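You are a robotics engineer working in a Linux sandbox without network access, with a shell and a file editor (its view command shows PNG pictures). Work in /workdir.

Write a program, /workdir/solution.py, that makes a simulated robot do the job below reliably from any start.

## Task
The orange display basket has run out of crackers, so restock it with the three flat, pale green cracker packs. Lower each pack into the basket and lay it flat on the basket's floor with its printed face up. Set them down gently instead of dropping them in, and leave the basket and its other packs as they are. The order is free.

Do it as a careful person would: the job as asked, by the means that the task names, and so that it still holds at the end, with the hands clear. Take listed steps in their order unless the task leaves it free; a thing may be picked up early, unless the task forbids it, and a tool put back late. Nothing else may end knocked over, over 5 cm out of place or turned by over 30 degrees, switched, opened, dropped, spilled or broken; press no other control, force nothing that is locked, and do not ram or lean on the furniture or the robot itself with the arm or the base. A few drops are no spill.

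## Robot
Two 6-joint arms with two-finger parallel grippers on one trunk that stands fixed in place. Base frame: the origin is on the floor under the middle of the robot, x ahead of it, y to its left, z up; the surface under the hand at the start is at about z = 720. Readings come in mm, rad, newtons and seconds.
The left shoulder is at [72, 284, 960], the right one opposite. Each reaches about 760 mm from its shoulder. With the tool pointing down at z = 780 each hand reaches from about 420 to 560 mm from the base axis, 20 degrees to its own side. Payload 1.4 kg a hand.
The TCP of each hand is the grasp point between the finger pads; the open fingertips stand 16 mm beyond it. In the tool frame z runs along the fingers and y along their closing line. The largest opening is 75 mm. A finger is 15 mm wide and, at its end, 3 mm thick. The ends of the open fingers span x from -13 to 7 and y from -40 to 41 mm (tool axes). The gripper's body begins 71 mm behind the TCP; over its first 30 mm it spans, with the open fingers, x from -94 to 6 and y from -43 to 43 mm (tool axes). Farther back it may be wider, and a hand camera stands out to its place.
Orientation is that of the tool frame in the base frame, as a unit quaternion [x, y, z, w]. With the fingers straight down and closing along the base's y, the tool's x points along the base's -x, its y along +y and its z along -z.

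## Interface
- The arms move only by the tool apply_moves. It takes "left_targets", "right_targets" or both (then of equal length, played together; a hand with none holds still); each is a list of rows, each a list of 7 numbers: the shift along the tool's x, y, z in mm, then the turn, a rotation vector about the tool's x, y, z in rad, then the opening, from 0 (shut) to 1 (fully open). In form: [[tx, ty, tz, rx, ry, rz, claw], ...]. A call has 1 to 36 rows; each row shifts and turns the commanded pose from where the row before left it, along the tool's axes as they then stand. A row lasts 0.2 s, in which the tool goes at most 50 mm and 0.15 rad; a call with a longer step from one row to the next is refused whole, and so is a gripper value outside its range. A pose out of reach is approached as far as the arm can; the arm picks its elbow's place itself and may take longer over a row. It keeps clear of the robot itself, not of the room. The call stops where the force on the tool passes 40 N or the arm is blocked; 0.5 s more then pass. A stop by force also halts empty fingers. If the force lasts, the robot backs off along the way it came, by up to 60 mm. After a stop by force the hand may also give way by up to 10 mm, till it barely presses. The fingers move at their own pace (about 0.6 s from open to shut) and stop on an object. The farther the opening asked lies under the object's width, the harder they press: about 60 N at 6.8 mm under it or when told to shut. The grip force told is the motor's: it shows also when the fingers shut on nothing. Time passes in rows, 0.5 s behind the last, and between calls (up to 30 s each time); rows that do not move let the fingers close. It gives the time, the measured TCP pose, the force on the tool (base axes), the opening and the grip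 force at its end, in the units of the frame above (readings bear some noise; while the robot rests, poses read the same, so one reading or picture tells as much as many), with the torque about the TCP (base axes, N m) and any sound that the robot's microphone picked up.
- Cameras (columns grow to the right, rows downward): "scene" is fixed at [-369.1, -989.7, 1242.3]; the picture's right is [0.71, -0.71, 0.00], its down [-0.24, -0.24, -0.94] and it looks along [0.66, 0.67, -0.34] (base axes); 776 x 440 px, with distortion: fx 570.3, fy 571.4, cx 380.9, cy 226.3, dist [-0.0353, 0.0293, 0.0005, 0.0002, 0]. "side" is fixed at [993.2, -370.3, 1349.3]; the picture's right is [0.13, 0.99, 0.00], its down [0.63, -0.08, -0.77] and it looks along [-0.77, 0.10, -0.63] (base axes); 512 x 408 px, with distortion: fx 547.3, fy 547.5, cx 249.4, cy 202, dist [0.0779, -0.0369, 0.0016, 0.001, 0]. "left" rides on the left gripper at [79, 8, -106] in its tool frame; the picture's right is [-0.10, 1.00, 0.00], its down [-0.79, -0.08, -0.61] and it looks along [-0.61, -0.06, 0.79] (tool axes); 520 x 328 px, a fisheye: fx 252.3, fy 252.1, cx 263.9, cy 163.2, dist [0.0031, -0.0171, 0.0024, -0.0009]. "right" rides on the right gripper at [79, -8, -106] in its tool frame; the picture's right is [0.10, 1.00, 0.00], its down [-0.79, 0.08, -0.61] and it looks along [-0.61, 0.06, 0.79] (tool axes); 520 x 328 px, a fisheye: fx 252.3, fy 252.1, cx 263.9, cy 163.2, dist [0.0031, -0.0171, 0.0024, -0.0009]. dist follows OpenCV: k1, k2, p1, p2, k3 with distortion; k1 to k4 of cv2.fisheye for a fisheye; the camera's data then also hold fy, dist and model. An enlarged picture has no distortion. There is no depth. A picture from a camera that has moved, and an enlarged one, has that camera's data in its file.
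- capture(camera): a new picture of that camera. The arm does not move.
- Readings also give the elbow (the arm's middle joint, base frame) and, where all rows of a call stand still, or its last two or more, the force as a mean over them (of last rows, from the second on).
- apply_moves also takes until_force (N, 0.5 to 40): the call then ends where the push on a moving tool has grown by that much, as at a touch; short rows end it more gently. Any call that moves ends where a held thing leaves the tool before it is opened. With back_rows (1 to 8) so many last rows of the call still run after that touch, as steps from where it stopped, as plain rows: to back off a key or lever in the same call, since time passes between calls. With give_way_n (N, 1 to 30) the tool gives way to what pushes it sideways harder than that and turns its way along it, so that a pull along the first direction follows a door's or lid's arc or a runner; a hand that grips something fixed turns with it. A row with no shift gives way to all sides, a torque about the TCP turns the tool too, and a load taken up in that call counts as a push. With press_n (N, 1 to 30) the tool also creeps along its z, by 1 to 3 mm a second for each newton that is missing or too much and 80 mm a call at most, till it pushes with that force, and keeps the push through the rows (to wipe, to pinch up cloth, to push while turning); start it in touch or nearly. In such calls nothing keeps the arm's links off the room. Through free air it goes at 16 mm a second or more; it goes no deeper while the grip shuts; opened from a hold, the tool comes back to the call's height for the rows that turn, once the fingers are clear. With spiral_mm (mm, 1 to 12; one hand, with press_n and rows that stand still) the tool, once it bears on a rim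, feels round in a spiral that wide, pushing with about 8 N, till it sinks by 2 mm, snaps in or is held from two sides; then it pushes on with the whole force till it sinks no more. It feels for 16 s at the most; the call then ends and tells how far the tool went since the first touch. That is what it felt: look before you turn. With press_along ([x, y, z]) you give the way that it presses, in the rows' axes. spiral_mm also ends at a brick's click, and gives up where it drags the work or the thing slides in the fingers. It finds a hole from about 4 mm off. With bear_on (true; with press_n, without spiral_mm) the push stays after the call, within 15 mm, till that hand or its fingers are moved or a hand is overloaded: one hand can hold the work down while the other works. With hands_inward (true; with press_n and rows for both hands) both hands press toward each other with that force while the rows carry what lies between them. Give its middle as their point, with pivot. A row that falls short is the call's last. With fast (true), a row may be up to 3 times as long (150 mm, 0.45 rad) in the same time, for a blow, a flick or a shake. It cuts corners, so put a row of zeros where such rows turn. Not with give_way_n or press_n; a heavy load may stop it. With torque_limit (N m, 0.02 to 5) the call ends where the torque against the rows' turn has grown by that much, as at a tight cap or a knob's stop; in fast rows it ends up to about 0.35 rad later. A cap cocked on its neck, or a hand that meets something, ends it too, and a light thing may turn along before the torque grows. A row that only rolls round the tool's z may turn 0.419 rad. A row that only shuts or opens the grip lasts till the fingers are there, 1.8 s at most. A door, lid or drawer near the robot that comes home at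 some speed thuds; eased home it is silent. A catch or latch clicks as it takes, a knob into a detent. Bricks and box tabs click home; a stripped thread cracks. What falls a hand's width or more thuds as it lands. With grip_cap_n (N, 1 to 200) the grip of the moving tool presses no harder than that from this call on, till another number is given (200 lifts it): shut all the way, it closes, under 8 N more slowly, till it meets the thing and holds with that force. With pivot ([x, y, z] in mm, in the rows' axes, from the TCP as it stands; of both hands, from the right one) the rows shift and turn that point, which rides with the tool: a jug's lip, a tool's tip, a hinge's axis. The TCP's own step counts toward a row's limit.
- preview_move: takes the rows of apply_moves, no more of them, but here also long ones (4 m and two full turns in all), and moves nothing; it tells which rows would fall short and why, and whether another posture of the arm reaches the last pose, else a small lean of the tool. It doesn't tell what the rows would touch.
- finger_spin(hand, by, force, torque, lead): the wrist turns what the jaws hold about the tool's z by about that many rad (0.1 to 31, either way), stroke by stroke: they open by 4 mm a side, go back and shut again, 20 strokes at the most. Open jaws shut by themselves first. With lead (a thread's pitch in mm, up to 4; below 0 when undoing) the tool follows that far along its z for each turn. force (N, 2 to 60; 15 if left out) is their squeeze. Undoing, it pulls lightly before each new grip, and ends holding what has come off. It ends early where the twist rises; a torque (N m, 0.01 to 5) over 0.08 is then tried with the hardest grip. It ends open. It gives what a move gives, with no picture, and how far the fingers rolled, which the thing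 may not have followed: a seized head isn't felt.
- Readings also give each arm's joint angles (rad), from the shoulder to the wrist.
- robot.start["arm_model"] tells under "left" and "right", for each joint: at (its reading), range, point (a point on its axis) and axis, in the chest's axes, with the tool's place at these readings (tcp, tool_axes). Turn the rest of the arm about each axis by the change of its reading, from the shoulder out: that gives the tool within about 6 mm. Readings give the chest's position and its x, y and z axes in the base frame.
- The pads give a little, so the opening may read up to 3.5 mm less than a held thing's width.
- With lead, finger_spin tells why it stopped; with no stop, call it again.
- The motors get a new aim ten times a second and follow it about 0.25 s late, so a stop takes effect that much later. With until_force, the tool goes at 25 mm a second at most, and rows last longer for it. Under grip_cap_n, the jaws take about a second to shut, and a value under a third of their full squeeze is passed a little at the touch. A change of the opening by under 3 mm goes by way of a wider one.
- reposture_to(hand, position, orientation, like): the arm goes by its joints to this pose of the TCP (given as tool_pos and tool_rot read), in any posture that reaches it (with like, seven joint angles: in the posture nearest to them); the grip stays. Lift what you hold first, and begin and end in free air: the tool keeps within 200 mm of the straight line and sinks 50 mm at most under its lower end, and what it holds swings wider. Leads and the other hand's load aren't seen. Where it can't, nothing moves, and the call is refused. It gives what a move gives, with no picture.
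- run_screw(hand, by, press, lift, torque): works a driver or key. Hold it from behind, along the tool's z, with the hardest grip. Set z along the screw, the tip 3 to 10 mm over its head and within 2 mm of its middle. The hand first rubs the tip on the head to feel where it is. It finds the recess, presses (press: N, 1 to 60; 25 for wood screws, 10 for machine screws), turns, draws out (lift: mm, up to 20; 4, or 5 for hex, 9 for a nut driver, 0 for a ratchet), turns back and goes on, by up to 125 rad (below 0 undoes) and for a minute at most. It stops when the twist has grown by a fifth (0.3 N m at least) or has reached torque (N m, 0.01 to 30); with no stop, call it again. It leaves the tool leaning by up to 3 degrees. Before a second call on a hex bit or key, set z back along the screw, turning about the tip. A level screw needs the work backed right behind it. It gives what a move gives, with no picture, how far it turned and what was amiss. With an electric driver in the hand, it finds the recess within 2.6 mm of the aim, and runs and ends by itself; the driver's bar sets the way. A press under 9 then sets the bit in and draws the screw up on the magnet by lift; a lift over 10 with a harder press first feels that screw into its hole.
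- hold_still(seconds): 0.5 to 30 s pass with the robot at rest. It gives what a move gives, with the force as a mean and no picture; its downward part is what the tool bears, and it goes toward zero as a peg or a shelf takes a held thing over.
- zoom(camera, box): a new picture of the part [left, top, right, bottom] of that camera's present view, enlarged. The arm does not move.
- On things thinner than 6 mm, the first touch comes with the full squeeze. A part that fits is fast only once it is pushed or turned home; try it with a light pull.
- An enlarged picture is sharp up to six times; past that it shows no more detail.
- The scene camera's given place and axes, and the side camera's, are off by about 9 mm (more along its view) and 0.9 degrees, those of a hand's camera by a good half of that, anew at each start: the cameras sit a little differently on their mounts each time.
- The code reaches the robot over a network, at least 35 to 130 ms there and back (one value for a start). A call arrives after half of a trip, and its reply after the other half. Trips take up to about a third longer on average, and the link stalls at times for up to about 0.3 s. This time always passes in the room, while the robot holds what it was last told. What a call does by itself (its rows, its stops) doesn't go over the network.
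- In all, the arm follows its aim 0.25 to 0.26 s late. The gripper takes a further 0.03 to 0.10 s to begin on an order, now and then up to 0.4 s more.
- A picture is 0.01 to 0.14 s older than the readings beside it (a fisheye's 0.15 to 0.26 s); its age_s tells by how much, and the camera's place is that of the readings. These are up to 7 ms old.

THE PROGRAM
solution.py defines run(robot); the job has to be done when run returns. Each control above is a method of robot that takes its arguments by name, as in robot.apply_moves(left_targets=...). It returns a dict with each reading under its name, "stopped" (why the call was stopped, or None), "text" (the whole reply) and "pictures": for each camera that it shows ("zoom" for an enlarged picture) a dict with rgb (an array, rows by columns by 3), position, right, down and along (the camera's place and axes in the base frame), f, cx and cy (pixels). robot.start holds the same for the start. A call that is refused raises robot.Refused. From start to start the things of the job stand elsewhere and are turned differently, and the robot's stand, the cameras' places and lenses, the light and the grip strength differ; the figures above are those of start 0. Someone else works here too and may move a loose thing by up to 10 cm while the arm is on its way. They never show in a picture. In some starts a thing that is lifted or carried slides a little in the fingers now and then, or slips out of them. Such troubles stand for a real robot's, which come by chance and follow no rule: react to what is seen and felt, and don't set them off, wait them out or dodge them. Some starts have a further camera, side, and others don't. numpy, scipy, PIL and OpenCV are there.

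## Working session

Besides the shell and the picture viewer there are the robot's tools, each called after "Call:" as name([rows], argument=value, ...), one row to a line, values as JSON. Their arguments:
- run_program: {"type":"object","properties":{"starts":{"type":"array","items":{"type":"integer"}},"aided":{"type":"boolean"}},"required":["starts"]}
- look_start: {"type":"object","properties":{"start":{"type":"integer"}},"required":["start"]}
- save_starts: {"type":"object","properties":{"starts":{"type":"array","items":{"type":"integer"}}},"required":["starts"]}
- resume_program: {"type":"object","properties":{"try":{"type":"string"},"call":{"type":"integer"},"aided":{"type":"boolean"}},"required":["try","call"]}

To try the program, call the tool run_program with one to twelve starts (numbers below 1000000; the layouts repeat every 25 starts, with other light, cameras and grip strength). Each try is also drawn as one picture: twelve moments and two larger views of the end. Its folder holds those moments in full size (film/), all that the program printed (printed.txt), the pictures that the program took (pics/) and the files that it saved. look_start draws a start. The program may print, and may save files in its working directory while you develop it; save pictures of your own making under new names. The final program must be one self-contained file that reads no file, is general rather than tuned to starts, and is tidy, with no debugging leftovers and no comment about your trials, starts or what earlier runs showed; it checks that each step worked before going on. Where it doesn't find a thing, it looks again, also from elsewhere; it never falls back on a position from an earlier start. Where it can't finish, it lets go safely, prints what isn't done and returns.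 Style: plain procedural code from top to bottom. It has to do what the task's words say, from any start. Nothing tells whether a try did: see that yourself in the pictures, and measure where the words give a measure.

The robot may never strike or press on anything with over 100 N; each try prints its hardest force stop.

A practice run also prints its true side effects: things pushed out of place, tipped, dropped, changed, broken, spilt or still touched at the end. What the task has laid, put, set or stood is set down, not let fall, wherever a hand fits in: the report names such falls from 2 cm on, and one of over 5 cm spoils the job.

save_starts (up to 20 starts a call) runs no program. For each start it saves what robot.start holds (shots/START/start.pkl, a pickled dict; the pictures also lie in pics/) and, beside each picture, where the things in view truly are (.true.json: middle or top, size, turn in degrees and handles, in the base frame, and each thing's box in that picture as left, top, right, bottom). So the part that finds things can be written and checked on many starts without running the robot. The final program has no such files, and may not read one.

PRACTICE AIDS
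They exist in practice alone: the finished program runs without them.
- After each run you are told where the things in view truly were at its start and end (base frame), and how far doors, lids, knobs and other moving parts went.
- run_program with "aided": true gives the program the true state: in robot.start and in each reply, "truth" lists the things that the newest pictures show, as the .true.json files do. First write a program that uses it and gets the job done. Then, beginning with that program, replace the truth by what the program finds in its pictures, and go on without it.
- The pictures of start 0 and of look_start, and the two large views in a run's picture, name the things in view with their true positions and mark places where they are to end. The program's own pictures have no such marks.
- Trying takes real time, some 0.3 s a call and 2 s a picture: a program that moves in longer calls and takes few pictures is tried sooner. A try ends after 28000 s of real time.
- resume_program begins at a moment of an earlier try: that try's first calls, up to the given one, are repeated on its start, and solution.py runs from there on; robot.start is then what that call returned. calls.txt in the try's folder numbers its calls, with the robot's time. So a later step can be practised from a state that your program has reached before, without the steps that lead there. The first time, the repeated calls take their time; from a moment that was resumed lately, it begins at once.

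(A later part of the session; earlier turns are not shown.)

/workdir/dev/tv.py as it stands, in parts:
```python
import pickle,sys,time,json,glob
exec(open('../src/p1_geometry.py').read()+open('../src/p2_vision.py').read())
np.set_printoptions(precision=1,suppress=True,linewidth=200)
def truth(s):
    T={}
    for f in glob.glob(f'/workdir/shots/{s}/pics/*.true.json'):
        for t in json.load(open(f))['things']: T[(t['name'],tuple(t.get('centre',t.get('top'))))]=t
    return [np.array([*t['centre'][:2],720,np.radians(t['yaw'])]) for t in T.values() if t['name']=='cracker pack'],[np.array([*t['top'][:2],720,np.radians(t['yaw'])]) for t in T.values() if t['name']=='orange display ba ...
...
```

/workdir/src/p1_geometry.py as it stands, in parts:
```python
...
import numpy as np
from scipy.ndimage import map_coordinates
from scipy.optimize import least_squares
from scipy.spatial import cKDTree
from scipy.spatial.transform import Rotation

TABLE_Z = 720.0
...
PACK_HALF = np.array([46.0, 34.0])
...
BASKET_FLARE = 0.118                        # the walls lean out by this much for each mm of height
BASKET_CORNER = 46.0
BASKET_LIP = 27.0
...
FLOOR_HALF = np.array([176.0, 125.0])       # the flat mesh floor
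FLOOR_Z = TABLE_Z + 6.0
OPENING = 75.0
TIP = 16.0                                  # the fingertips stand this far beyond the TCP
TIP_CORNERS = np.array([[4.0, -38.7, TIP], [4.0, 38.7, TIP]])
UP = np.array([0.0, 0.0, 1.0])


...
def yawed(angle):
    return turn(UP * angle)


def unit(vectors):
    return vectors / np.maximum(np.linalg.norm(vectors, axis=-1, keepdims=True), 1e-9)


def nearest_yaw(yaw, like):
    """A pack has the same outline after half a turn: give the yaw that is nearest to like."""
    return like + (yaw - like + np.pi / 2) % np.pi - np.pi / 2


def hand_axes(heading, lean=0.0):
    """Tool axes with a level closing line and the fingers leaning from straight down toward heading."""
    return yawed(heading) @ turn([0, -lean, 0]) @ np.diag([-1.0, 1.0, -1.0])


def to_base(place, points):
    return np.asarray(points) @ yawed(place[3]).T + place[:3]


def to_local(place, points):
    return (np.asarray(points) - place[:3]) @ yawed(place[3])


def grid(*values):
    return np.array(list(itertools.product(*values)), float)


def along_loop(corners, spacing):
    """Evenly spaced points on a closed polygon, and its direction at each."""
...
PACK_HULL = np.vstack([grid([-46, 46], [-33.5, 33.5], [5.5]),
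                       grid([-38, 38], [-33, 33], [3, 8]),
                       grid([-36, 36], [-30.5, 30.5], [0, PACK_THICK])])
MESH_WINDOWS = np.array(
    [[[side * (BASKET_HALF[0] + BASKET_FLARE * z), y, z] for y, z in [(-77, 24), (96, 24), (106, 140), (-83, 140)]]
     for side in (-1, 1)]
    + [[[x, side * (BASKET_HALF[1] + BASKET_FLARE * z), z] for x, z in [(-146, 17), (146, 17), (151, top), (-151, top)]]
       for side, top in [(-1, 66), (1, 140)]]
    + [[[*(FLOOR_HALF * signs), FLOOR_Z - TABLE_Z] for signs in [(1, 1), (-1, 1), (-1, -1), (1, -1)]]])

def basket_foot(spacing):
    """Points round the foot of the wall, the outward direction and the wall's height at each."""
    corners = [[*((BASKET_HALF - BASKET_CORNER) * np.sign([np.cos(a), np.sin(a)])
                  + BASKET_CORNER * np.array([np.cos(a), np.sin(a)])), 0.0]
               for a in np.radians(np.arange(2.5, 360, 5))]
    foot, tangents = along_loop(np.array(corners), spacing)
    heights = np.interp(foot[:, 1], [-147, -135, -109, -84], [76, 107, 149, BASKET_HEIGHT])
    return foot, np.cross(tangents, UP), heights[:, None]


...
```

```bash
cd /workdir && cat dev/lib.py dev/summ.py; cd dev; python3 summ.py; cat ../shots/0/pics/*side*.true.json | head -c 3000
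```

```text
import pickle, time
import cv2
import numpy as np
from scipy.spatial.transform import Rotation as Rot
np.set_printoptions(precision=2, suppress=True, linewidth=200)

def rot(v):
    return cv2.Rodrigues(np.asarray(v, float))[0]
def rotvec(R):
    return Rot.from_matrix(R).as_rotvec()
def rz(a):
    return rot([0, 0, a])
DOWN = np.diag([-1.0, 1.0, -1.0])
def hand_rot(yaw, lean=0.0):
    """fingers point down and lean outwards along heading yaw"""
    return rz(yaw) @ rot([0, -lean, 0]) @ DOWN
def pose(r, hand):
    return np.array(r[hand + '_tool_pos'], float), Rot.from_quat(r[hand + '_tool_rot']).as_matrix()
def fk(m, q, chest=(0, 0, 960)):
    R = np.eye(3); t = np.zeros(3)
    for i in range(7):
        if i == 2: continue
        a = np.array(m['axis'][i]); a = a / np.linalg.norm(a)
        Ri = rot(a * (q[i] - m['at'][i])); p = np.array(m['point'][i])
        t = t + R @ (p - Ri @ p); R = R @ Ri
    return t + R @ np.array(m['tcp']) + chest, R @ np.array(m['tool_axes']).T
def rows_to(p0, R0, p1, R1, claw, step=40.0, turn=0.13):
    rv = rotvec(R0.T @ R1)
    n = int(max(1, np.ceil(np.linalg.norm(p1 - p0) / step), np.ceil(np.linalg.norm(rv) / turn)))
    rows = []; R = R0
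    for i in range(n):
        rows.append([*map(float, R.T @ (p1 - p0) / n), *map(float, rv / n), float(claw)])
        R = R @ rot(rv / n)
    return rows
def cam_axes(c):
    return np.array([c['right'], c['down'], c['along']], float)
def project(c, P):
    X = (np.asarray(P, float) - c['position']) @ cam_axes(c).T
    return project_cam(c, X)
def project_cam(c, X):
    d = c.get('dist'); model = c.get('model')
    if model == 'fisheye':
        r = np.hypot(X[..., 0], X[..., 1]); th = np.arctan2(r, X[..., 2]); t2 = th * th
        s = th * (1 + t2 * (d[0] + t2 * (d[1] + t2 * (d[2] + t2 * d[3])))) / np.maximum(r, 1e-9)
        x, y = X[..., 0] * s, X[..., 1] * s
    else:
        x, y = X[..., 0] / X[..., 2], X[..., 1] / X[..., 2]
        if d is not None and model == 'radial':
            r2 = x * x + y * y; k = 1 + r2 * (d[0] + r2 * (d[1] + r2 * d[4]))
            x, y = x * k + 2 * d[2] * x * y + d[3] * (r2 + 2 * x * x), y * k + d[2] * (r2 + 2 * y * y) + 2 * d[3] * x * y
    return np.stack([c['f'] * x + c['cx'], c.get('fy', c['f']) * y + c['cy']], -1)
def rays_cam(c, uv):
    uv = np.asarray(uv, float)
    x = (uv[..., 0] - c['cx']) / c['f']; y = (uv[..., 1] - c['cy']) / c.get('fy', c['f'])
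    d = c.get('dist'); model = c.get('model')
    if model == 'fisheye':
        rd = np.maximum(np.hypot(x, y), 1e-9); th = rd.copy()
        for _ in range(10):
            t2 = th * th; th = rd / (1 + t2 * (d[0] + t2 * (d[1] + t2 * (d[2] + t2 * d[3]))))
        return np.stack([x / rd * np.sin(th), y / rd * np.sin(th), np.cos(th)], -1)
    if d is not None and model == 'radial':
        x0, y0 = x, y
        for _ in range(10):
            r2 = x * x + y * y; k = 1 + r2 * (d[0] + r2 * (d[1] + r2 * d[4]))
            x, y = (x0 - 2 * d[2] * x * y - d[3] * (r2 + 2 * x * x)) / k, (y0 - d[2] * (r2 + 2 * y * y) - 2 * d[3] * x * y) / k
    v = np.stack([x, y, np.ones_like(x)], -1)
    return v / np.linalg.norm(v, axis=-1, keepdims=True)
def rays(c, uv):
    return rays_cam(c, uv) @ cam_axes(c)
def on_plane(c, uv, z):
    v = rays(c, uv); p = np.asarray(c['position'], float)
    return p + v * ((z - p[2]) / v[..., 2])[..., None]
import pickle,json,glob,os
import numpy as np
for s in sorted(int(x) for x in os.listdir('shots')):
    if not os.path.exists(f'shots/{s}/start.pkl'): continue
    d=pickle.load(open(f'shots/{s}/start.pkl','rb'))
    T={}
    for f in glob.glob(f'shots/{s}/pics/*.true.json'):
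        for t in json.load(open(f))['things']:
            T[(t['name'],tuple(t.get('centre',t.get('top'))))]=t
    print('==',s,list(d['pictures']),'L',d['left_tool_pos'],d['left_tool_rot'],'R',d['right_tool_pos'],d['right_tool_rot'],'chest',d['chest position'], 'scene',d['pictures']['scene']['position'], d['pictures']['scene']['rgb'].shape, d['pictures']['right']['rgb'].shape,d['pictures']['right'].get('model'),d['pictures']['right']['f'])
    for (n,c),t in sorted(T.items()):
        if 'biscuit' not in n: print('   ',n,c,t.get('size'),t.get('yaw'),t.get('tilt'),t.get('foot_top_z'))
    b=[t for t in T.values() if 'biscuit' in t['name']]
    print('    nb',len(b))
{"time_s": 0.0, "things": [{"name": "cracker pack", "centre": [351.0, -384.0, 725.0], "size": [92.0, 68.0, 11.0], "yaw": -97.0, "tilt": 0, "foot_top_z": [720.0, 731.0], "box": [158, 234, 218, 265]}, {"name": "orange display basket", "top": [449.0, -70.0, 726.0], "size": [360.0, 250.0], "yaw": -90.0}, {"name": "cracker pack", "centre": [446.0, -463.0, 725.0], "size": [92.0, 68.0, 11.0], "yaw": 93.0, "tilt": 0, "foot_top_z": [720.0, 731.0], "box": [105, 276, 171, 321]}, {"name": "cracker pack", "centre": [558.0, -369.0, 725.0], "size": [92.0, 68.0, 11.0], "yaw": 169.0, "tilt": 0, "foot_top_z": [720.0, 731.0], "box": [178, 326, 235, 389]}, {"name": "tea biscuit pack", "centre": [338.0, -22.0, 759.0], "size": [92.0, 68.0, 11.0], "yaw": -90.0, "tilt": 90, "foot_top_z": [725.0, 793.0], "box": [375, 191, 437, 227]}, {"name": "sandwich biscuit pack", "centre": [353.0, 33.0, 753.0], "size": [114.0, 55.0, 15.0], "yaw": -92.0, "tilt": 90, "foot_top_z": [725.0, 781.0], "box": [405, 199, 477, 224]}, {"name": "tea biscuit pack", "centre": [313.0, 74.0, 759.0], "size": [92.0, 68.0, 11.0], "yaw": -90.0, "tilt": 90, "foot_top_z":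 [725.0, 793.0], "box": [430, 178, 486, 191]}, {"name": "sandwich biscuit pack", "centre": [369.0, 28.0, 753.0], "size": [114.0, 55.0, 15.0], "yaw": -91.0, "tilt": 90, "foot_top_z": [725.0, 781.0], "box": [403, 205, 480, 237]}, {"name": "tea biscuit pack", "centre": [325.0, 74.0, 759.0], "size": [92.0, 68.0, 11.0], "yaw": -90.0, "tilt": 90, "foot_top_z": [725.0, 793.0], "box": [433, 181, 488, 201]}, {"name": "tea biscuit pack", "centre": [337.0, 74.0, 759.0], "size": [92.0, 68.0, 11.0], "yaw": -90.0, "tilt": 90, "foot_top_z": [725.0, 793.0], "box": [434, 185, 491, 211]}, {"name": "sandwich biscuit pack", "centre": [384.0, 42.0, 753.0], "size": [114.0, 55.0, 15.0], "yaw": -92.0, "tilt": 90, "foot_top_z": [725.0, 781.0], "box": [414, 211, 492, 242]}, {"name": "sandwich biscuit pack", "centre": [400.0, 40.0, 753.0], "size": [114.0, 55.0, 15.0], "yaw": -91.0, "tilt": 90, "foot_top_z": [725.0, 781.0], "box": [417, 218, 496, 250]}, {"name": "sandwich biscuit pack", "centre": [415.0, 42.0, 753.0], "size": [114.0, 55.0, 15.0], "yaw": -91.0, "tilt": 90, "foot_top_z": [725.0, 781.0], "box": [422, 224, 503, 256]}, {"name": "sandwich biscuit pack", "centre": [431.0, 38.0, 753.0], "size": [114.0, 55.0, 15.0], "yaw": -91.0, "tilt": 90, "foot_top_z": [725.0, 781.0], "box": [422, 231, 505, 263]}, {"name": "display basket", "centre": [455.0, -70.0, 802.0], "size": [460.0, 373.0, 165.0], "yaw": -90.0, "tilt": 0, "foot_top_z": [720.0, 885.0], "box": [239, 149, 514, 370]}, {"name": "sandwich biscuit pack", "centre": [447.0, 38.0, 753.0], "size": [114.0, 55.0, 15.0], "yaw": -91.0, "tilt": 90, "foot_top_z": [725.0, 781.0], "box": [428, 237, 509, 273]}]}Traceback (most recent call last):
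  File "/workdir/dev/summ.py", line 3, in <module>
    for s in sorted(int(x) for x in os.listdir('shots')):
                                    ~~~~~~~~~~^^^^^^^^^
FileNotFoundError: [Errno 2] No such file or directory: 'shots'
```

View /workdir/start0/pics/000_side.png

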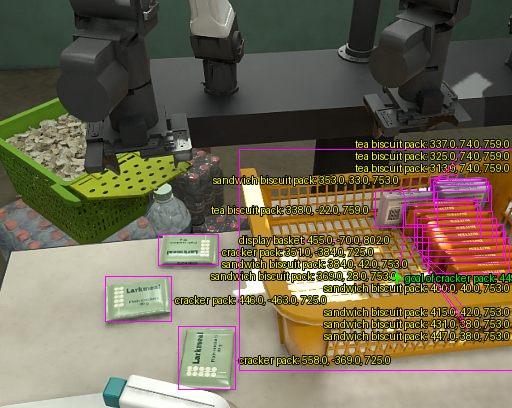

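View /workdir/start0/pics/000_scene.png

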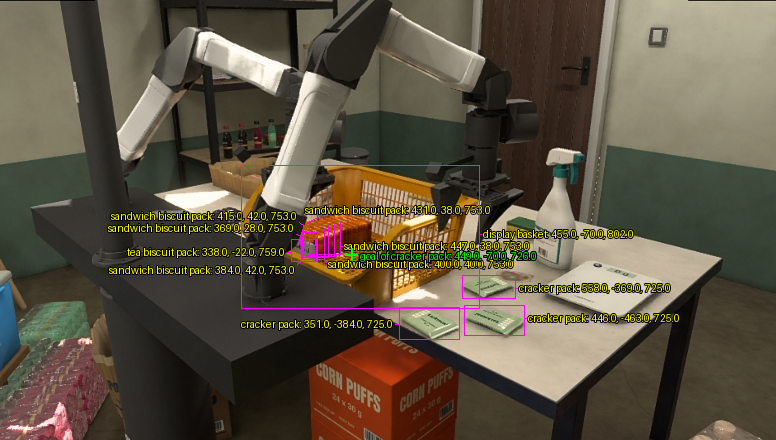

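```bash
cd /workdir/dev && cat > lay.py <<'E'
from tv import *
def things(s):
    T={}
    for f in glob.glob(f'/workdir/shots/{s}/pics/*.true.json'):
        for t in json.load(open(f))['things']: T[(t['name'],tuple(t.get('centre',t.get('top'))))]=t
    return list(T.values())
STARTS=[s if s!=2 else 27 for s in range(25)]
if __name__=='__main__':
  for s in STARTS:
    TP,TB=truth(s); T=things(s)
    o=' '.join(f"({p[0]:.0f},{p[1]:.0f},{np.degrees(nearest_yaw(p[3],0)):.0f})" for p in sorted(TP,key=lambda p:p[0]))
    oth=' '.join(f"{t['name'][:6]}{tuple(int(v) for v in t['centre'][:2])}" for t in T if 'centre' in t and t['name'] in('spray bottle','kitchen scale'))
    print(s,f"B({TB[0]:.0f},{TB[1]:.0f},{np.degrees(TB[3]):.0f})",o,oth)
  print(sorted({(t['name'],tuple(t.get('size',()))) for s in STARTS for t in things(s)}))
E
python3 lay.py; python3 -c "
import pickle
d=pickle.load(open('../shots/0/start.pkl','rb'));print(d['arm_model']['right'])"
```

```text
0 B(449,-70,-90) (351,-384,83) (446,-463,-87) (558,-369,-11) 
1 B(507,-106,179) (415,-424,-6) (535,-396,-7) (589,-504,-82) 
27 B(450,-118,0) (401,-409,-52) (518,-392,85) (677,-366,80) 
3 B(407,-57,178) (347,-379,74) (461,-364,-17) (480,-506,-71) 
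4 B(521,-103,171) (450,-456,-1) (560,-390,-90) (659,-407,-10) 
5 B(449,-70,-90) (362,-484,-2) (476,-375,89) (606,-375,84) 
6 B(470,-81,4) (410,-463,-44) (549,-415,79) (655,-381,6) 
7 B(528,-81,-174) (448,-363,0) (524,-514,-14) (676,-361,21) 
8 B(413,-99,-3) (342,-442,73) (471,-374,-83) (635,-367,75) 
9 B(499,-70,-90) (397,-431,-9) (544,-486,-1) (554,-377,-21) 
10 B(474,-99,-9) (411,-419,12) (510,-390,-90) (635,-387,65) 
11 B(549,-70,-90) (449,-371,21) (560,-390,-90) (659,-377,66) 
12 B(526,-98,177) (403,-505,-66) (540,-384,-73) (655,-395,-82) 
13 B(413,-84,-6) (353,-436,42) (460,-390,-90) (631,-396,64) 
14 B(535,-78,177) (440,-369,30) (455,-516,-69) (708,-364,-72) 
15 B(501,-92,-174) (511,-384,8) (561,-505,46) (662,-380,9) 
16 B(489,-109,1) (406,-477,1) (483,-361,26) (634,-397,9) 
17 B(449,-70,-90) (349,-437,6) (469,-366,75) (523,-508,-47) 
18 B(449,-70,-90) (356,-446,13) (492,-396,-79) (654,-375,60) 
19 B(494,-100,1) (358,-519,-78) (453,-375,32) (496,-495,-83) 
20 B(472,-78,-4) (400,-439,9) (558,-508,-11) (603,-367,74) 
21 B(529,-111,6) (453,-512,-79) (602,-383,36) (622,-496,10) 
22 B(449,-70,-90) (360,-390,-90) (465,-405,-36) (587,-376,84) 
23 B(474,-111,2) (407,-477,68) (516,-487,70) (707,-399,-87) 
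24 B(519,-73,179) (402,-483,0) (514,-494,-85) (680,-394,-52) 
[('basket lid', ()), ('cracker pack', (92.0, 68.0, 11.0)), ('crisp bag', (118.0, 172.0, 42.0)), ('display basket', (460.0, 373.0, 165.0)), ('orange display basket', (360.0, 250.0)), ('sandwich biscuit pack', (114.0, 55.0, 15.0)), ('tea biscuit pack', (92.0, 68.0, 11.0))]
{'at': [-0.36303, 0.41015, 0.0, 1.58022, 1.1486, 1.56451, -0.35692], 'range': [[-2.58309, 3.01942], [-1.53589, 2.05949], [0.0, 0.0], [0.03491, 3.05433], [-1.53589, 1.53589], [0.03491, 3.10669], [-2.05949, 2.05949]], 'point': [[60.0, -300.0, -40.9], [78.7, -307.1, 0.0], [78.7, -307.1, 0.0], [177.1, -344.5, 242.1], [409.1, -432.6, 197.1], [446.2, -446.7, 123.2], [409.5, -432.5, 87.8]], 'axis': [[0.0, 0.0, 1.0], [0.3551, 0.9348, 0.0], [0.0, 0.0, 0.0], [0.3551, 0.9348, 0.0], [0.3551, 0.9348, 0.0], [-0.9348, 0.3551, -0.0025], [0.0046, 0.005, -1.0]], 'slides': [False, False, False, False, False, False, False], 'tcp': [366.1, -431.6, -43.4], 'tool_axes': [[-1.0, 0.0061, -0.0046], [0.0061, 1.0, 0.0051], [0.0046, 0.005, -1.0]]}
```

```bash
cd /workdir && python3 - <<'E'
s=open('src/p1_geometry.py').read()
s=s.replace('BASKET_CORNER = 46.0','BASKET_CORNER = 28.0')
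s=s.replace('[-147, -135, -109, -84], [76, 107, 149,','[-147, -135, -109, -76], [75, 115, 149,')
s=s.replace('[(-77, 24), (96, 24), (106, 140), (-83, 140)]','[(-77, 25), (95, 25), (101, 140), (-83, 140)]')
s=s.replace('[(-146, 17), (146, 17), (151, top), (-151, top)]','[(-148, 10), (148, 10), (151, top), (-151, top)]').replace('[(-1, 66), (1, 140)]','[(-1, 73), (1, 140)]')
s=s.replace('[[[*(FLOOR_HALF * signs), FLOOR_Z - TABLE_Z] for signs in [(1, 1), (-1, 1), (-1, -1), (1, -1)]]]','[[[x, y, FLOOR_Z - TABLE_Z] for x, y in [(177, 128), (-177, 128), (-177, -137), (177, -137)]]]')
open('src/p1_geometry.py','w').write(s)
E
cd dev; python3 tv.py 2>&1 | grep -v hover | cut -c1-220; python3 - <<'E'
import sys; sys.path.insert(0,'.')
from lay import *
for s in (0,1,27,21):
    TP,TB=truth(s)
    print(s,[(t['name'][:3],*np.int32(to_local(TB,t['centre'])[:2]).tolist()) for t in things(s) if 'biscuit' in t['name']], [t for t in things(s) if 'lid' in t['name']])
E
```

```text
== 0 [100.  104.  116.1] [None, array([-6.4,  2.8,  9.2])]
survey  | 2 [  3.8 -17.8  -4.3] -2.3 [-2.2  1.6] 1.00 1.00 | 2 [354.3  69.8   3.5] -81.6 [1.2 1.3] 1.00 0.99 | 1 [ -3.7 -18.9   0.2] -2.7 [-0.9  1.1] 1.00 0.97 | 0 [ -1.4 -13.2  -3.4] -2.7 [-1.1  0.9] 1.00 0.82
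survey  | 2 [ 8.6 -8.5 -5. ] -2.2 [-1.7  1.3] 1.00 1.00 | 1 [ -5.1 -12.5   3.8] -3.2 [ 0.4 -0.4] 0.80 0.76 | 2 [390.2  95.8   0.6] -81.5 [-1.1  1.5] 0.72 0.72
survey  | 2 [10.2  0.3 -1.4] -2.4 [-1.3  1.3] 0.48 0.48
basket (([14.2, -0.9, -2.3]), (-2.3), ([-1.8,  1. ]), (0.63), (0.38)) 1.3
basket (([ 8. , -4.9,  2.3]), (-2.2), ([0.2, 0.6]), (0.37), (0.29)) 1.3
basket (([ 3.5, -6.9,  1.3]), (-2.5), ([-1. , -0.2]), (0.5), (0.34)) 1.1
basket (([ 9.6, -8.8,  5.5]), (-2.4), ([-1.6,  1. ]), (0.64), (0.46)) 1.3
basket (([21. , -3.6,  8.5]), (-2.3), ([-3.5,  1.8]), (0.64), (0.37)) 1.2
hz0  | 0 [31.7 39.5 -3.4] -4.2 [-0.8  1.2] 0.81 0.79
hz1  | 1 [ 0.1 -6.4 -3.1] -2.9 [-2.4  1.5] 1.00 1.00
== 1 [100.  103.  115.1] [array([-9.3,  0.9,  6.7]), None]
survey  | 0 [-1.4  6.7 -3.2] 0.6 [0.1 0.8] 1.00 1.00 | 1 [-3.   6.2 -2. ] 0.5 [0.4 0.9] 1.00 1.00 | 2 [ 3.9  2.3 -1.9] 1.2 [1.4 1.7] 0.95 0.92
survey  | 1 [ 2.3  5.3 -2.6] 1.2 [0.4 1.3] 1.00 1.00 | 2 [ 4.1  2.5 -4. ] 1.1 [1.2 1.2] 1.00 0.90 | 0 [-4.6  6.9 -1.2] 1.1 [-0.3  0.1] 0.54 0.54
survey  | 2 [ 4.  -0.1 -1.6] 1.3 [1.2 0.7] 0.56 0.56
basket (([2.7, 5.4, 1.2]), (1.9), ([-1.2,  2.8]), (0.62), (0.43)) 1.1
basket (([ 4.8, -1.3, -1.7]), (0.8), ([0.4, 1.7]), (0.48), (0.24)) 1.2
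basket (([-1.7, -4.7, -0.9]), (1.1), ([1.2, 2.2]), (0.52), (0.35)) 1.0
basket (([-0.4, -7.1, -3. ]), (1.1), ([2.1, 1.3]), (0.5), (0.27)) 1.0
basket (([1.2, 5.7, 0.6]), (0.8), ([-0.9,  2.9]), (0.66), (0.47)) 0.7
hz0  | 0 [ 1.2  0.9 -2.3] 0.9 [ 1.  -0.5] 1.00 0.98
hz1  | 1 [ 5.1  0.2 -3.1] 1.2 [0.6 1. ] 1.00 0.96
== 13 [100.  110.9 134.3] [array([ 1.2, -0.5, -2.3]), None]
survey  | 2 [ 2.2 -0.2 -1.5] 0.4 [-0.8  1.5] 1.00 0.99 | 1 [-12.1  15.4  -6.5] -1.6 [-4.1 -1.5] 1.00 0.81 | 0 [-8.5  7.3  7.1] -1.2 [-2.7  0.4] 1.00 0.81
survey  | 2 [10.6  1.3 -2.7] 0.5 [-0.8  1.5] 1.00 0.99
survey  | 2 [ 8.3  5.8 -3.6] 0.2 [-1.3  0.8] 1.00 1.00
basket (([ 4.1, -1.8, -0.8]), (-0.2), ([-1.2,  1.3]), (0.71), (0.44)) 1.0
basket (([ 9.1, -1.8,  1.4]), (0.5), ([0.2, 1.2]), (0.35), (0.28)) 1.1
basket (([ 5.9, -1.4,  3.4]), (0.5), ([-0.4,  1.8]), (0.5), (0.34)) 1.0
basket (([8.1, 1.6, 5.2]), (-0.6), ([-1.2,  2. ]), (0.6), (0.31)) 1.2
basket (([ 5.7, -1.9,  6.2]), (-0.3), ([-1.2,  1.6]), (0.68), (0.36)) 1.2
hz0  | 0 [ 2.8  1.1 -1.9] -0.2 [-0.9  2.9] 1.00 0.99
hz1  | 1 [-1.6  4.2 -1.7] 0.0 [-1.6  0.9] 1.00 0.98
== 9 [100.  101.9 108.5] [array([-0.7, -1.6,  5.4]), None, array([-0.4, -1. ,  4.5])]
survey  | 2 [-5.2  6.4  4. ] 2.3 [-1.1 -2.5] 1.00 1.00 | 1 [-2.4  4.8  1.1] 1.9 [-1.1 -2.1] 1.00 1.00 | 0 [-5.9 -2.6  1.2] 1.9 [-0.7 -3. ] 1.00 0.99
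survey  | 2 [3.8 0.3 2.6] 2.7 [-0.6 -3.4] 1.00 1.00 | 1 [3.4 2.6 2.1] 2.4 [-1.3 -2.8] 1.00 1.00 | 0 [17.9 -9.5 -0.3] 2.5 [ 0.  -0.2] 0.59 0.59
survey  | 1 [ 17.8 -14.6   2.7] 3.8 [ 1.2 -1. ] 0.60 0.60 | 2 [23.  -3.5  6.7] 1.7 [-1.5 -0.6] 0.48 0.48
basket (([ 2.5, 10.6,  3. ]), (2.3), ([ 0.6, -1.3]), (0.66), (0.42)) 1.2
basket (([-1.1, -1. ,  3.2]), (2.8), ([ 2.4, -2.1]), (0.45), (0.33)) 1.2
basket (([-3.5,  9.8,  3.2]), (2.4), ([ 2. , -1.6]), (0.7), (0.5)) 1.2
basket (([-2.6, 11.7,  1.4]), (2.4), ([ 2.7, -0.6]), (0.53), (0.3)) 1.4
basket (([ 1.2, 14.7,  3.7]), (2.4), ([-0.2, -1.3]), (0.52), (0.33)) 1.0
hz0  | 0 [ 0.6 -5.2 -1.7] 2.0 [-0.2 -4.4] 1.00 1.00
hz1  | 1 [ 3.7 -3.   2.4] 2.4 [-1.1 -4.4] 1.00 0.95
hz2  | 2 [ 3.2 -5.5  4. ] 2.3 [-2.5 -4.2] 1.00 0.96
0 [('tea', -48, -111), ('san', -103, -96), ('tea', -144, -136), ('san', -98, -80), ('tea', -144, -123), ('tea', -144, -111), ('san', -112, -65), ('san', -110, -48), ('san', -112, -33), ('san', -108, -17), ('san', -108, -1)] []
1 [('tea', -49, -111), ('san', -98, -81), ('san', -103, -96), ('san', -108, 106), ('san', -108, -18), ('san', -110, -49), ('san', -107, -2), ('san', -112, -34), ('san', -111, -65), ('san', -105, 90)] []
27 [('san', -109, 106), ('san', -106, 91), ('san', -108, 75), ('san', -110, 59), ('san', -110, 44), ('san', -113, 28), ('san', -112, 12), ('san', -108, -3), ('san', -108, -19), ('san', -112, -34), ('tea', -143, -136), ('tea', -144, -125)] []
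21 [('san', -109, 106), ('san', -107, 90), ('san', -108, 74), ('san', -110, 58), ('san', -110, 43), ('san', -112, 27), ('san', -112, 12), ('san', -107, -3), ('san', -108, -18), ('san', -112, -34), ('san', -109, -49), ('tea', -144, -136)] []
```

```bash
cd /workdir && ls runs/005_start13/pics | head -40; cat dev/tile.py; grep -l "basket lid" shots/*/pics/*.true.json | head; python3 dev/tile.py dev/a.png 3 520 $(ls runs/005_start13/pics/*right*.png | sed -n 2,10p)
```

```text
000_left.json
000_left.png
000_right.json
000_right.png
000_scene.json
000_scene.png
000_side.json
000_side.png
003_left.json
003_left.png
007_right.json
007_right.png
008_scene.json
008_scene.png
009_zoom.json
009_zoom.png
010_zoom.json
010_zoom.png
012_right.json
012_right.png
014_right.json
014_right.png
017_right.json
017_right.png
019_right.json
019_right.png
021_right.json
021_right.png
024_right.json
024_right.png
026_right.json
026_right.png
031_right.json
031_right.png
033_right.json
033_right.png
035_right.json
035_right.png
036_zoom.json
036_zoom.png
import sys,cv2,numpy as np,os
out,cols,w=sys.argv[1],int(sys.argv[2]),int(sys.argv[3])
ims=[]
for f in sys.argv[4:]:
    im=cv2.imread(f); im=cv2.resize(im,(w,int(im.shape[0]*w/im.shape[1])),interpolation=cv2.INTER_CUBIC if w>im.shape[1] else cv2.INTER_AREA)
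    cv2.putText(im,os.path.basename(f)[:-4],(5,15),0,0.5,(0,255,255),1); ims.append(im)
rows=[]
for i in range(0,len(ims),cols):
    r=ims[i:i+cols]; h=max(x.shape[0] for x in r); row=np.zeros((h,w*cols,3),np.uint8)
    for j,x in enumerate(r): row[:x.shape[0],j*w:(j+1)*w]=x
    rows.append(row)
cv2.imwrite(out,np.vstack(rows))
shots/24/pics/000_left.true.json
shots/24/pics/000_right.true.json
shots/24/pics/000_scene.true.json
shots/24/pics/000_side.true.json
```

View /workdir/dev/a.png

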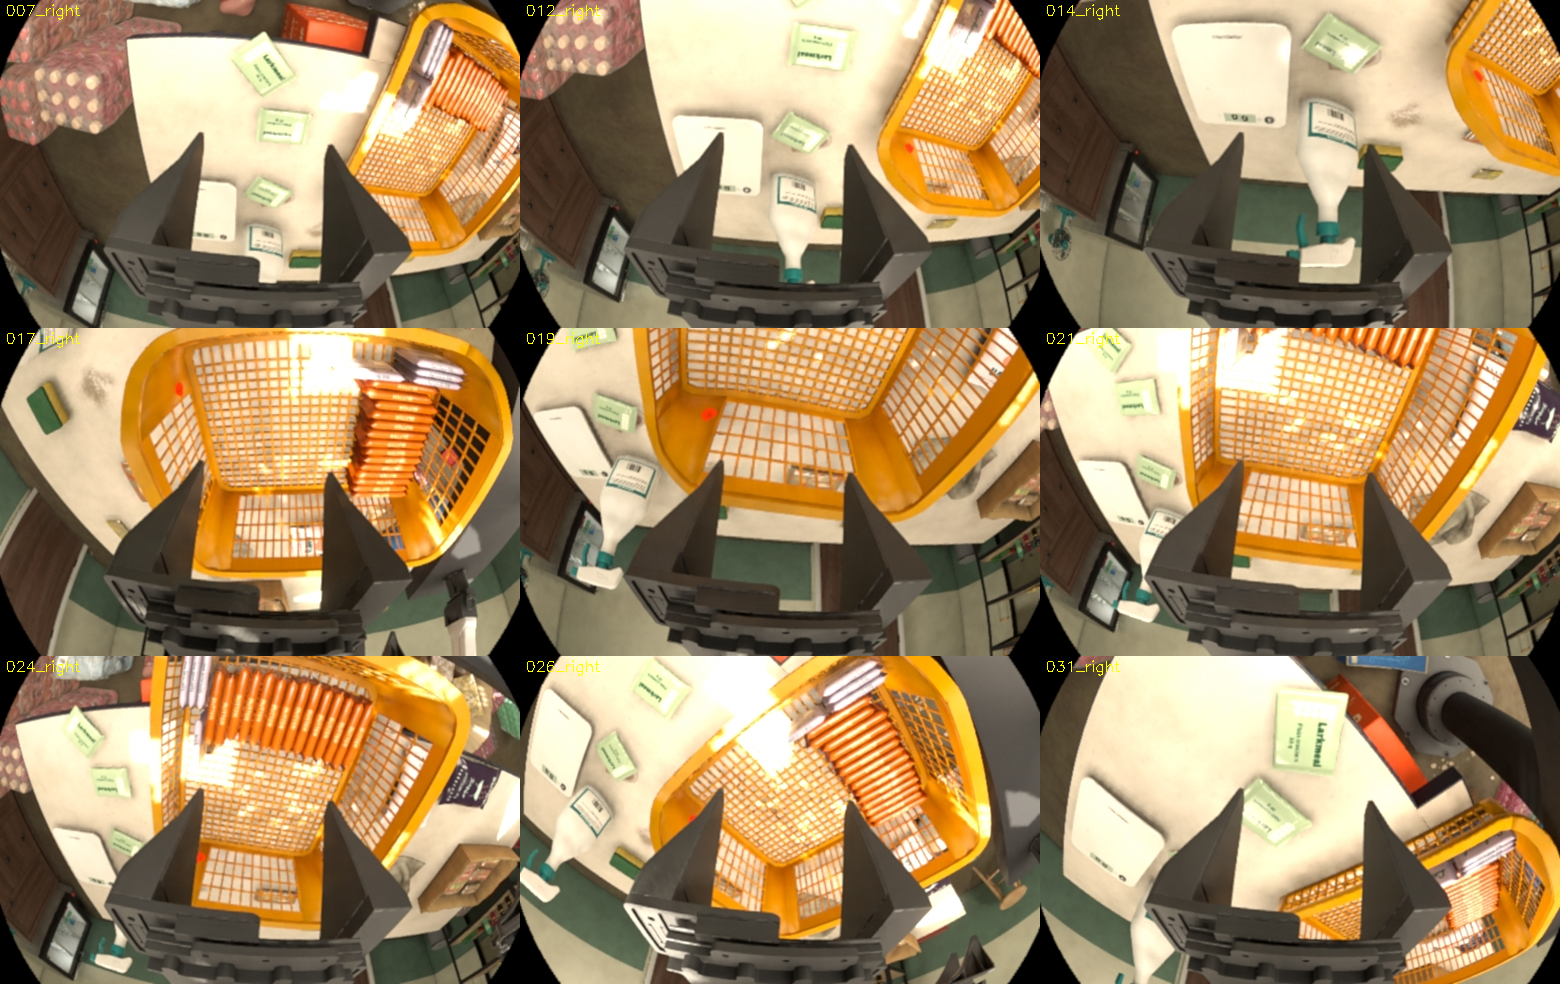

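```bash
cd /workdir/dev && python3 -c "
from lay import *
print([t for t in things(24) if 'lid' in t['name']])"; python3 tile.py a.png 2 700 ../shots/24/pics/000_scene.png ../shots/24/pics/000_side.png
```

```text
[{'name': 'basket lid', 'centre': [11.0, -496.0, 605.0], 'handles': [[44.0, -421.0, 605.0]], 'moves': 'turns', 'axis': [-0.66, 0.75, 0.0], 'pivot': [-40.0, -548.0, 606.0], 'now': 180.0, 'shut_open': [0.0, 180.0]}]
```

View /workdir/dev/a.png

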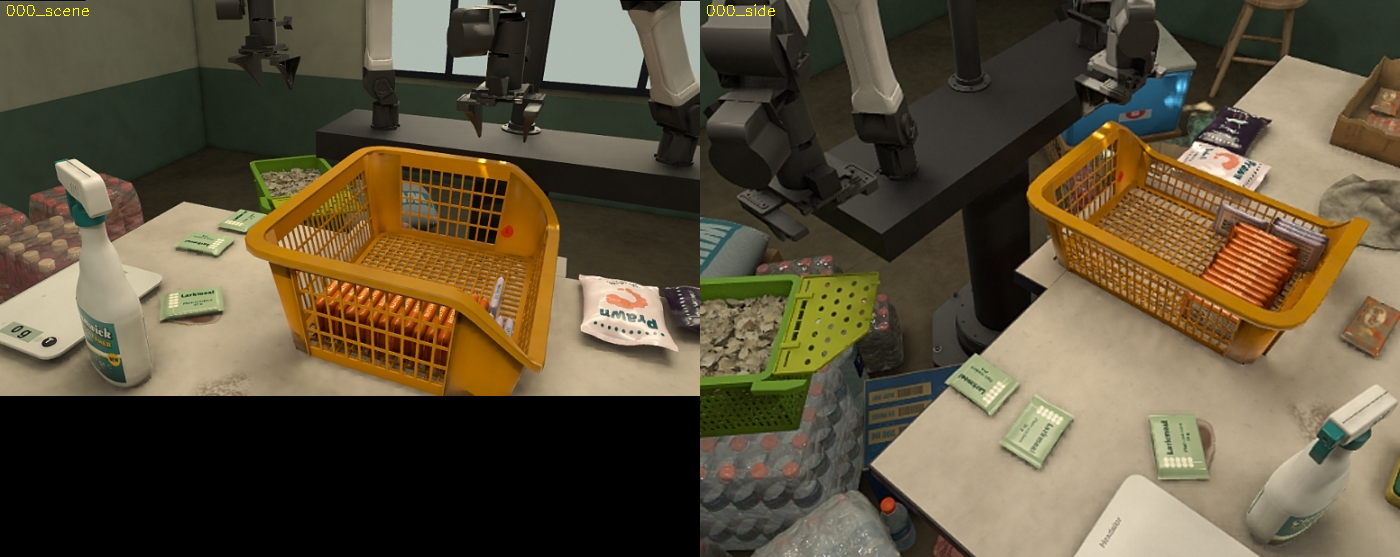

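```bash
cd /workdir && cat > src/p3_planning.py <<'E'


# ---------------------------------------------------------------- planning

def arm_sizes(start):
    """Link lengths and joint zeros of the right arm, whose second to fourth joints bend in one plane."""
    model = start["arm_model"]["right"]
    points, axes, angles = np.array(model["point"]), np.array(model["axis"]), model["at"]
    tool = np.array(model["tool_axes"])
    out = np.cross(axes[1], UP)
    wrist = points[5] + axes[5] * ((points[6] - points[5]) @ axes[5])
    links = np.array([points[3] - points[1], points[4] - points[3], wrist - points[4]])
    slopes = [np.arctan2(link[2], link @ out) for link in (links[0], links[1], tool[2])]
    return {"base": np.array([*points[0][:2], points[1][2]]) + start["chest position"],
            "offset": (points[1] - points[0]) @ out, "lengths": np.linalg.norm(links, axis=1),
            "wrist": tool @ (wrist - model["tcp"]), "range": np.array(model["range"])[[0, 1, 3, 4, 5, 6]],
            "zeros": np.array([angles[1], angles[3], angles[4]]) + np.diff([0, *slopes])}


def arm_plane(sizes, tcps, axes):
    """For each TCP: the wrist's place, the outward direction of the arm and the last link's slope."""
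    wrists = tcps + axes @ sizes["wrist"]
    out = unit((wrists - sizes["base"]) * [1, 1, 0])
    return wrists, out, np.arctan2(axes[2, 2], out @ axes[:, 2])[:, None]


def within_reach(sizes, tcps, axes):
    """Which of the TCPs the arm reaches with these tool axes, with some bend to spare in every joint."""
    upper, fore, last = sizes["lengths"]
    wrists, out, slope = arm_plane(sizes, tcps, axes)
    span = wrists - last * (np.cos(slope) * out + np.sin(slope) * UP) - sizes["base"] - sizes["offset"] * out
    length = np.linalg.norm(span, axis=1)
    bend = np.arccos(np.clip((length ** 2 - upper ** 2 - fore ** 2) / (2 * upper * fore), -1, 1))
    lift = np.arcsin(span[:, 2] / length) + np.arctan2(fore * np.sin(bend), upper + fore * np.cos(bend))
    normal = np.cos(slope) * UP - np.sin(slope) * out
    bends = sizes["zeros"] + np.column_stack([-lift, bend, lift - bend - slope[:, 0]])
    angles = np.column_stack([np.arctan2(out[:, 1], out[:, 0]), bends, np.arccos(np.cross(UP, out) @ axes[:, 2]),
                              np.arctan2(normal @ axes[:, 1], -normal @ axes[:, 0])])
    spare = np.minimum(angles - sizes["range"][:, 0], sizes["range"][:, 1] - angles).min(axis=1)
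    return (spare > 0.1) & (bend > 0.6)


def room_over(tops):
    """A grid of distances to the nearest obstacle, each of which reaches from its top point down to the table."""
    heights = np.full(ROOM_CELLS[:2], -1.0)
    cells = np.clip(np.int32(np.round((tops - ROOM_CORNER) / ROOM_CELL)), 0, ROOM_CELLS - 1)
    np.maximum.at(heights, (cells[:, 0], cells[:, 1]), cells[:, 2])
    return distance_transform_edt(np.arange(ROOM_CELLS[2]) > heights[..., None]) * ROOM_CELL


def room_at(room, points):
    return map_coordinates(room, np.moveaxis((points - ROOM_CORNER) / ROOM_CELL, -1, 0), order=1, mode="nearest")


def hand_clearance(sizes, room, tcps, axes, width):
    """The gap to the obstacles when the hand comes straight down to each TCP; negative where it can't."""
    balls = hand_balls(width)
    wrists, out, slope = arm_plane(sizes, tcps, axes)
    motors = wrists + WRIST_MOTOR[0] * (np.cos(slope) * UP - np.sin(slope) * out)
    centres = np.concatenate([tcps[:, None] + balls[:, :3] @ axes.T, motors[:, None]], axis=1)
    gaps = room_at(room, centres) - [*balls[:, 3], WRIST_MOTOR[1]]
    above = tcps * [1, 1, 0] + UP * CARRY_Z
    return np.where(within_reach(sizes, tcps, axes) & within_reach(sizes, above, axes), gaps.min(axis=1), -99)


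def grip_point(places, axes):
    """The TCP at which the fingertips stand on the ground beside the middle of a pack."""
    return places[..., :3] - axes @ TIP_MIDDLE + UP * (axes[2] @ TIP_MIDDLE - (TIP_OUTLINE @ axes[2]).min())


def pack_gaps(places, others):
    """The gap between each of the first packs and each of the others."""
    def one_way(a, b):
        shift, yaw = b[None, :, :2] - a[:, None, :2], a[:, None, 3]
        along = np.abs(shift[..., 0] * np.cos(yaw) + shift[..., 1] * np.sin(yaw))
        across = np.abs(shift[..., 1] * np.cos(yaw) - shift[..., 0] * np.sin(yaw))
        cos, sin = np.abs(np.cos(b[:, 3] - yaw)), np.abs(np.sin(b[:, 3] - yaw))
        return np.maximum(along - PACK_HALF[0] * (1 + cos) - PACK_HALF[1] * sin,
                          across - PACK_HALF[1] * (1 + cos) - PACK_HALF[0] * sin)

    return np.maximum(one_way(places, others), one_way(others, places).T)


def free_slots(sizes, room, basket):
    """Places on the basket's floor: for each the hand's lean, and the least gap round the hand and the pack."""
    found = []
    for quarter in range(4):
        half = FLOOR_HALF - PACK_HALF[::(-1) ** quarter] - 8
        local = grid(np.linspace(-half[0], half[0], 37), np.linspace(-half[1], half[1], 23), [FLOOR_Z - TABLE_Z])
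        heading = basket[3] + quarter * np.pi / 2
        places = np.column_stack([to_base(basket, local), np.full(len(local), heading)])
        outline = along_loop(PACK_HULL[[0, 1, 3, 2]], 16)[0] @ yawed(heading).T
        pack_gap = room_at(room, places[:, None, :3] + outline).min(axis=1)
        for lean in LEANS:
            axes = hand_axes(heading, lean)
            gap = np.minimum(pack_gap, hand_clearance(sizes, room, grip_point(places, axes), axes, OPENING))
            found.append(np.column_stack([places, np.full(len(places), lean), gap])[gap > 0])
    return np.vstack(found)


def next_slot(slots, laid, count):
    """The slot that leaves the most room for laying count packs in all beside those that lie there."""
    for margin in np.arange(30, 3, -1.5):
        spacing = 10 + margin / 2
        fit = slots[(slots[:, 5] > margin) & np.all(pack_gaps(slots, laid) > spacing, axis=1)]
        fit = fit[np.argsort(np.abs(fit[:, 4] - 0.1) * 20 - np.minimum(fit[:, 5], 30))]
        fit = fit[np.unique(np.round(fit[:, :2], 1), axis=0, return_index=True)[1]]
        apart = np.float32(pack_gaps(fit, fit) > spacing)
        ways = [fit[:, 5], apart.sum(axis=1), (apart @ apart * apart).sum(axis=1)][count - 1]
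        if np.any(ways > 0):
            return fit[np.argmax(ways)]
    return None
E
python3 - <<'E'
s=open('/workdir/src/p1_geometry.py').read()
s=s.replace('from scipy.ndimage import map_coordinates','from scipy.ndimage import distance_transform_edt, map_coordinates').replace('from scipy.spatial import cKDTree\n','')
s=s.replace('UP = np.array([0.0, 0.0, 1.0])\n','''TIP_MIDDLE = np.array([-2.0, 0.0, TIP])
TIP_OUTLINE = np.array([[4.0, 0.0, TIP], [-8.0, 0.0, TIP]])
WRIST_MOTOR = (64.0, 45.0)                  # a ball round it: how far outward of the wrist, and its radius
UP = np.array([0.0, 0.0, 1.0])

CARRY_Z = 930.0
LEANS = (-0.15, 0.0, 0.1, 0.2, 0.3, 0.4, 0.48)
ROOM_CELL = 4.0
ROOM_CORNER = np.array([120.0, -720.0, TABLE_Z])
ROOM_CELLS = np.array([185, 230, 60])
''')
s+='''

def hand_balls(width):
    """Balls (x, y, z, radius) that cover the hand, in the tool frame."""
    depths = np.linspace(TIP, -47, 8)
    backs = np.interp(depths, [-47, -17, 0, TIP], [-70, -35, -20, -8])
    sides = width / 2 + np.interp(depths, [-47, -17, 0, TIP], [20, 9, 5, 2.5])
    fingers = [grid([back, back / 2, 5], [-side, side], [z], [0]) for back, side, z in zip(backs, sides, depths)]
    rail = grid(np.linspace(-92, 4, 5), np.linspace(-58, 58, 6), [-50, -66], [0])
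    body = grid([-44], [0], np.arange(-100, -250, -28), [35])
    return np.vstack([*fingers, rail, body, [[30, -4, -105, 14], [58, -8, -112, 14], [87, -8, -116, 22]]])
'''
open('/workdir/src/p1_geometry.py','w').write(s)
E
cd dev; sed -i "s#open('../src/p2_vision.py').read())#open('../src/p2_vision.py').read()+open('../src/p3_planning.py').read())#" tv.py
cat > tp.py <<'E'
from lay import *
def true_stock():
    return np.vstack([grid(np.arange(-168,-48,4),np.arange(-104,116,4),[61]),grid(np.arange(-160,-40,4),np.arange(-104,-72,4),[61]),grid(np.arange(-94,-1,4),[-116,-112,-108,-105],[74]),grid(np.arange(-190,-98,4),np.arange(-142,-105,4),[74])])
def basket_tops():
    foot,outward,heights=basket_foot(3)
    rim=foot+heights*(UP+BASKET_FLARE*outward)
    return np.vstack([foot+(rim-foot)*s for s in np.linspace(0,1,9)]+[rim+outward*w for w in np.linspace(0,BASKET_LIP,9)])
if __name__=='__main__':
  sizes=arm_sizes(pickle.load(open('../shots/0/start.pkl','rb')))
  for s in STARTS:
    TP,TB=truth(s); t=time.time()
    room=room_over(to_base(TB,np.vstack([basket_tops(),true_stock()]))); t1=time.time()
    slots=free_slots(sizes,room,TB); t2=time.time()
    laid=np.zeros((0,6)); o=''
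    for n in (3,2,1):
        sl=next_slot(slots,laid,n)
        if sl is None: o+=' NONE'; break
        laid=np.vstack([laid,sl]); o+=f" | {to_local(TB,sl[:3])[:2].round()} h{(np.degrees(sl[3])+180)%360-180:.0f} l{sl[4]} gap {sl[5]:.0f}"
    g=pack_gaps(laid,laid); 
    print(s,TB[:2],round(np.degrees(TB[3])),o,g[np.triu_indices(len(laid),1)],f"{t1-t:.1f} {t2-t1:.1f} {time.time()-t2:.1f}")
E
python3 tp.py
```

```text
0 [449. -70.] -90  | [22. 58.] h0 l0.3 gap 20 | [112.  71.] h0 l0.4 gap 21 | [ 75. -53.] h-90 l0.1 gap 36 [21.3 30.9 43.8] 0.2 0.2 0.1
1 [ 507. -106.] 179  | [112.  52.] h89 l-0.15 gap 22 | [112. -65.] h89 l0.3 gap 21 | [22.  0.] h89 l0.2 gap 20 [24.2 21.3 21.3] 0.2 0.3 0.1
27 [ 450. -118.] 0  | [ 22. -39.] h90 l0.1 gap 17 | [122. -45.] h0 l0.48 gap 18 | [27. 68.] h0 l0.3 gap 26 [19.7 26.6 45.2] 0.1 0.2 0.0
3 [407. -57.] 178  | [112.  52.] h88 l-0.15 gap 21 | [112. -65.] h88 l0.3 gap 21 | [22.  0.] h88 l0.1 gap 20 [24.2 21.3 21.3] 0.2 0.2 0.1
4 [ 521. -103.] 171  | [ 22. -32.] h81 l0.48 gap 17 | [61. 75.] h-9 l0.0 gap 22 | [112. -32.] h81 l0.1 gap 23 [27.7 21.3 27.7] 0.1 0.2 0.0
5 [449. -70.] -90  | [22. 58.] h0 l0.3 gap 20 | [112.  71.] h0 l0.4 gap 21 | [ 75. -53.] h-90 l0.1 gap 36 [21.3 30.9 43.8] 0.1 0.2 0.1
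6 [470. -81.] 4  | [ 7. 83.] h4 l0.4 gap 11 | [ 54. -83.] h4 l0.3 gap 10 | [27. -0.] h4 l0.3 gap 26 [98. 15. 15.] 0.1 0.3 0.0
7 [528. -81.] -174  | [22. 32.] h-84 l-0.15 gap 17 | [112. -71.] h96 l0.4 gap 22 | [112.  58.] h-84 l0.3 gap 22 [21.3 21.3 37.1] 0.1 0.2 0.0
8 [413. -99.] -3  | [122.  53.] h-3 l0.48 gap 17 | [22. 39.] h87 l0.4 gap 19 | [ 75. -68.] h-3 l0.2 gap 28 [19.7 52.7 26.6] 0.2 0.3 0.1
9 [499. -70.] -90  | [112. -71.] h0 l0.1 gap 23 | [112.  45.] h0 l0.3 gap 22 | [ 22. -39.] h0 l0.2 gap 20 [24.2 21.3 21.3] 0.2 0.3 0.1
10 [474. -99.] -9  | [ 15. -45.] h81 l0.2 gap 12 | [14. 53.] h-9 l0.4 gap 13 | [122. -53.] h-9 l0.48 gap 16 [18.  27.1 37.6] 0.1 0.2 0.0
11 [549. -70.] -90  | [ 14. -45.] h-90 l-0.15 gap 15 | [112.  45.] h0 l0.48 gap 21 | [112. -71.] h0 l0.1 gap 23 [18.1 18.1 24.2] 0.1 0.2 0.0
12 [526. -98.] 177  | [112.  52.] h87 l-0.15 gap 21 | [112. -65.] h87 l0.3 gap 21 | [22. 32.] h-93 l0.0 gap 19 [24.2 21.3 21.3] 0.1 0.2 0.0
13 [413. -84.] -6  | [122.  38.] h-6 l0.48 gap 17 | [22. 52.] h84 l0.2 gap 19 | [ 75. -60.] h-6 l0.2 gap 34 [19.7 30.1 32. ] 0.2 0.2 0.1
14 [535. -78.] 177  | [ 14. -38.] h-3 l0.48 gap 17 | [14. 75.] h-3 l0.3 gap 18 | [112. -45.] h87 l0.2 gap 23 [45.2 18.1 40.6] 0.1 0.2 0.0
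15 [501. -92.] -174  | [22. 52.] h-84 l0.1 gap 18 | [112.  71.] h-84 l0.4 gap 21 | [ 89. -71.] h96 l0.4 gap 30 [21.3 30.6 50. ] 0.1 0.2 0.1
16 [ 489. -109.] 1  | [ 7. 83.] h1 l0.4 gap 12 | [ 54. -83.] h1 l0.3 gap 11 | [20.  0.] h1 l0.3 gap 26 [98. 15. 15.] 0.1 0.2 0.0
17 [449. -70.] -90  | [22. 58.] h0 l0.3 gap 20 | [112.  71.] h0 l0.4 gap 21 | [ 75. -53.] h-90 l0.1 gap 36 [21.3 30.9 43.8] 0.1 0.2 0.1
18 [449. -70.] -90  | [22. 58.] h0 l0.3 gap 20 | [112.  71.] h0 l0.4 gap 21 | [ 75. -53.] h-90 l0.1 gap 36 [21.3 30.9 43.8] 0.1 0.2 0.1
19 [ 494. -100.] 1  | [-0. 83.] h1 l0.4 gap 6 | [ 54. -83.] h1 l0.4 gap 6 | [20.  0.] h1 l0.3 gap 25 [98. 15. 15.] 0.2 0.2 0.0
20 [472. -78.] -4  | [115. -68.] h-4 l0.48 gap 8 | [ 15. -39.] h86 l0.2 gap 12 | [14. 60.] h-4 l0.4 gap 13 [20.3 60.3 19.1] 0.1 0.2 0.0
21 [ 529. -111.] 6  NONE [] 0.1 0.2 0.0
22 [449. -70.] -90  | [22. 58.] h0 l0.3 gap 20 | [112.  71.] h0 l0.4 gap 21 | [ 75. -53.] h-90 l0.1 gap 36 [21.3 30.9 43.8] 0.1 0.2 0.1
23 [ 474. -111.] 2  | [115. -60.] h2 l0.48 gap 11 | [ 15. -45.] h92 l0.1 gap 12 | [14. 60.] h2 l0.3 gap 19 [20.3 52.7 25.5] 0.1 0.2 0.0
24 [519. -73.] 179  | [ 22. -26.] h89 l0.48 gap 18 | [112. -71.] h89 l0.4 gap 22 | [112.  45.] h89 l-0.15 gap 22 [21.3 21.3 24.2] 0.1 0.2 0.0
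```

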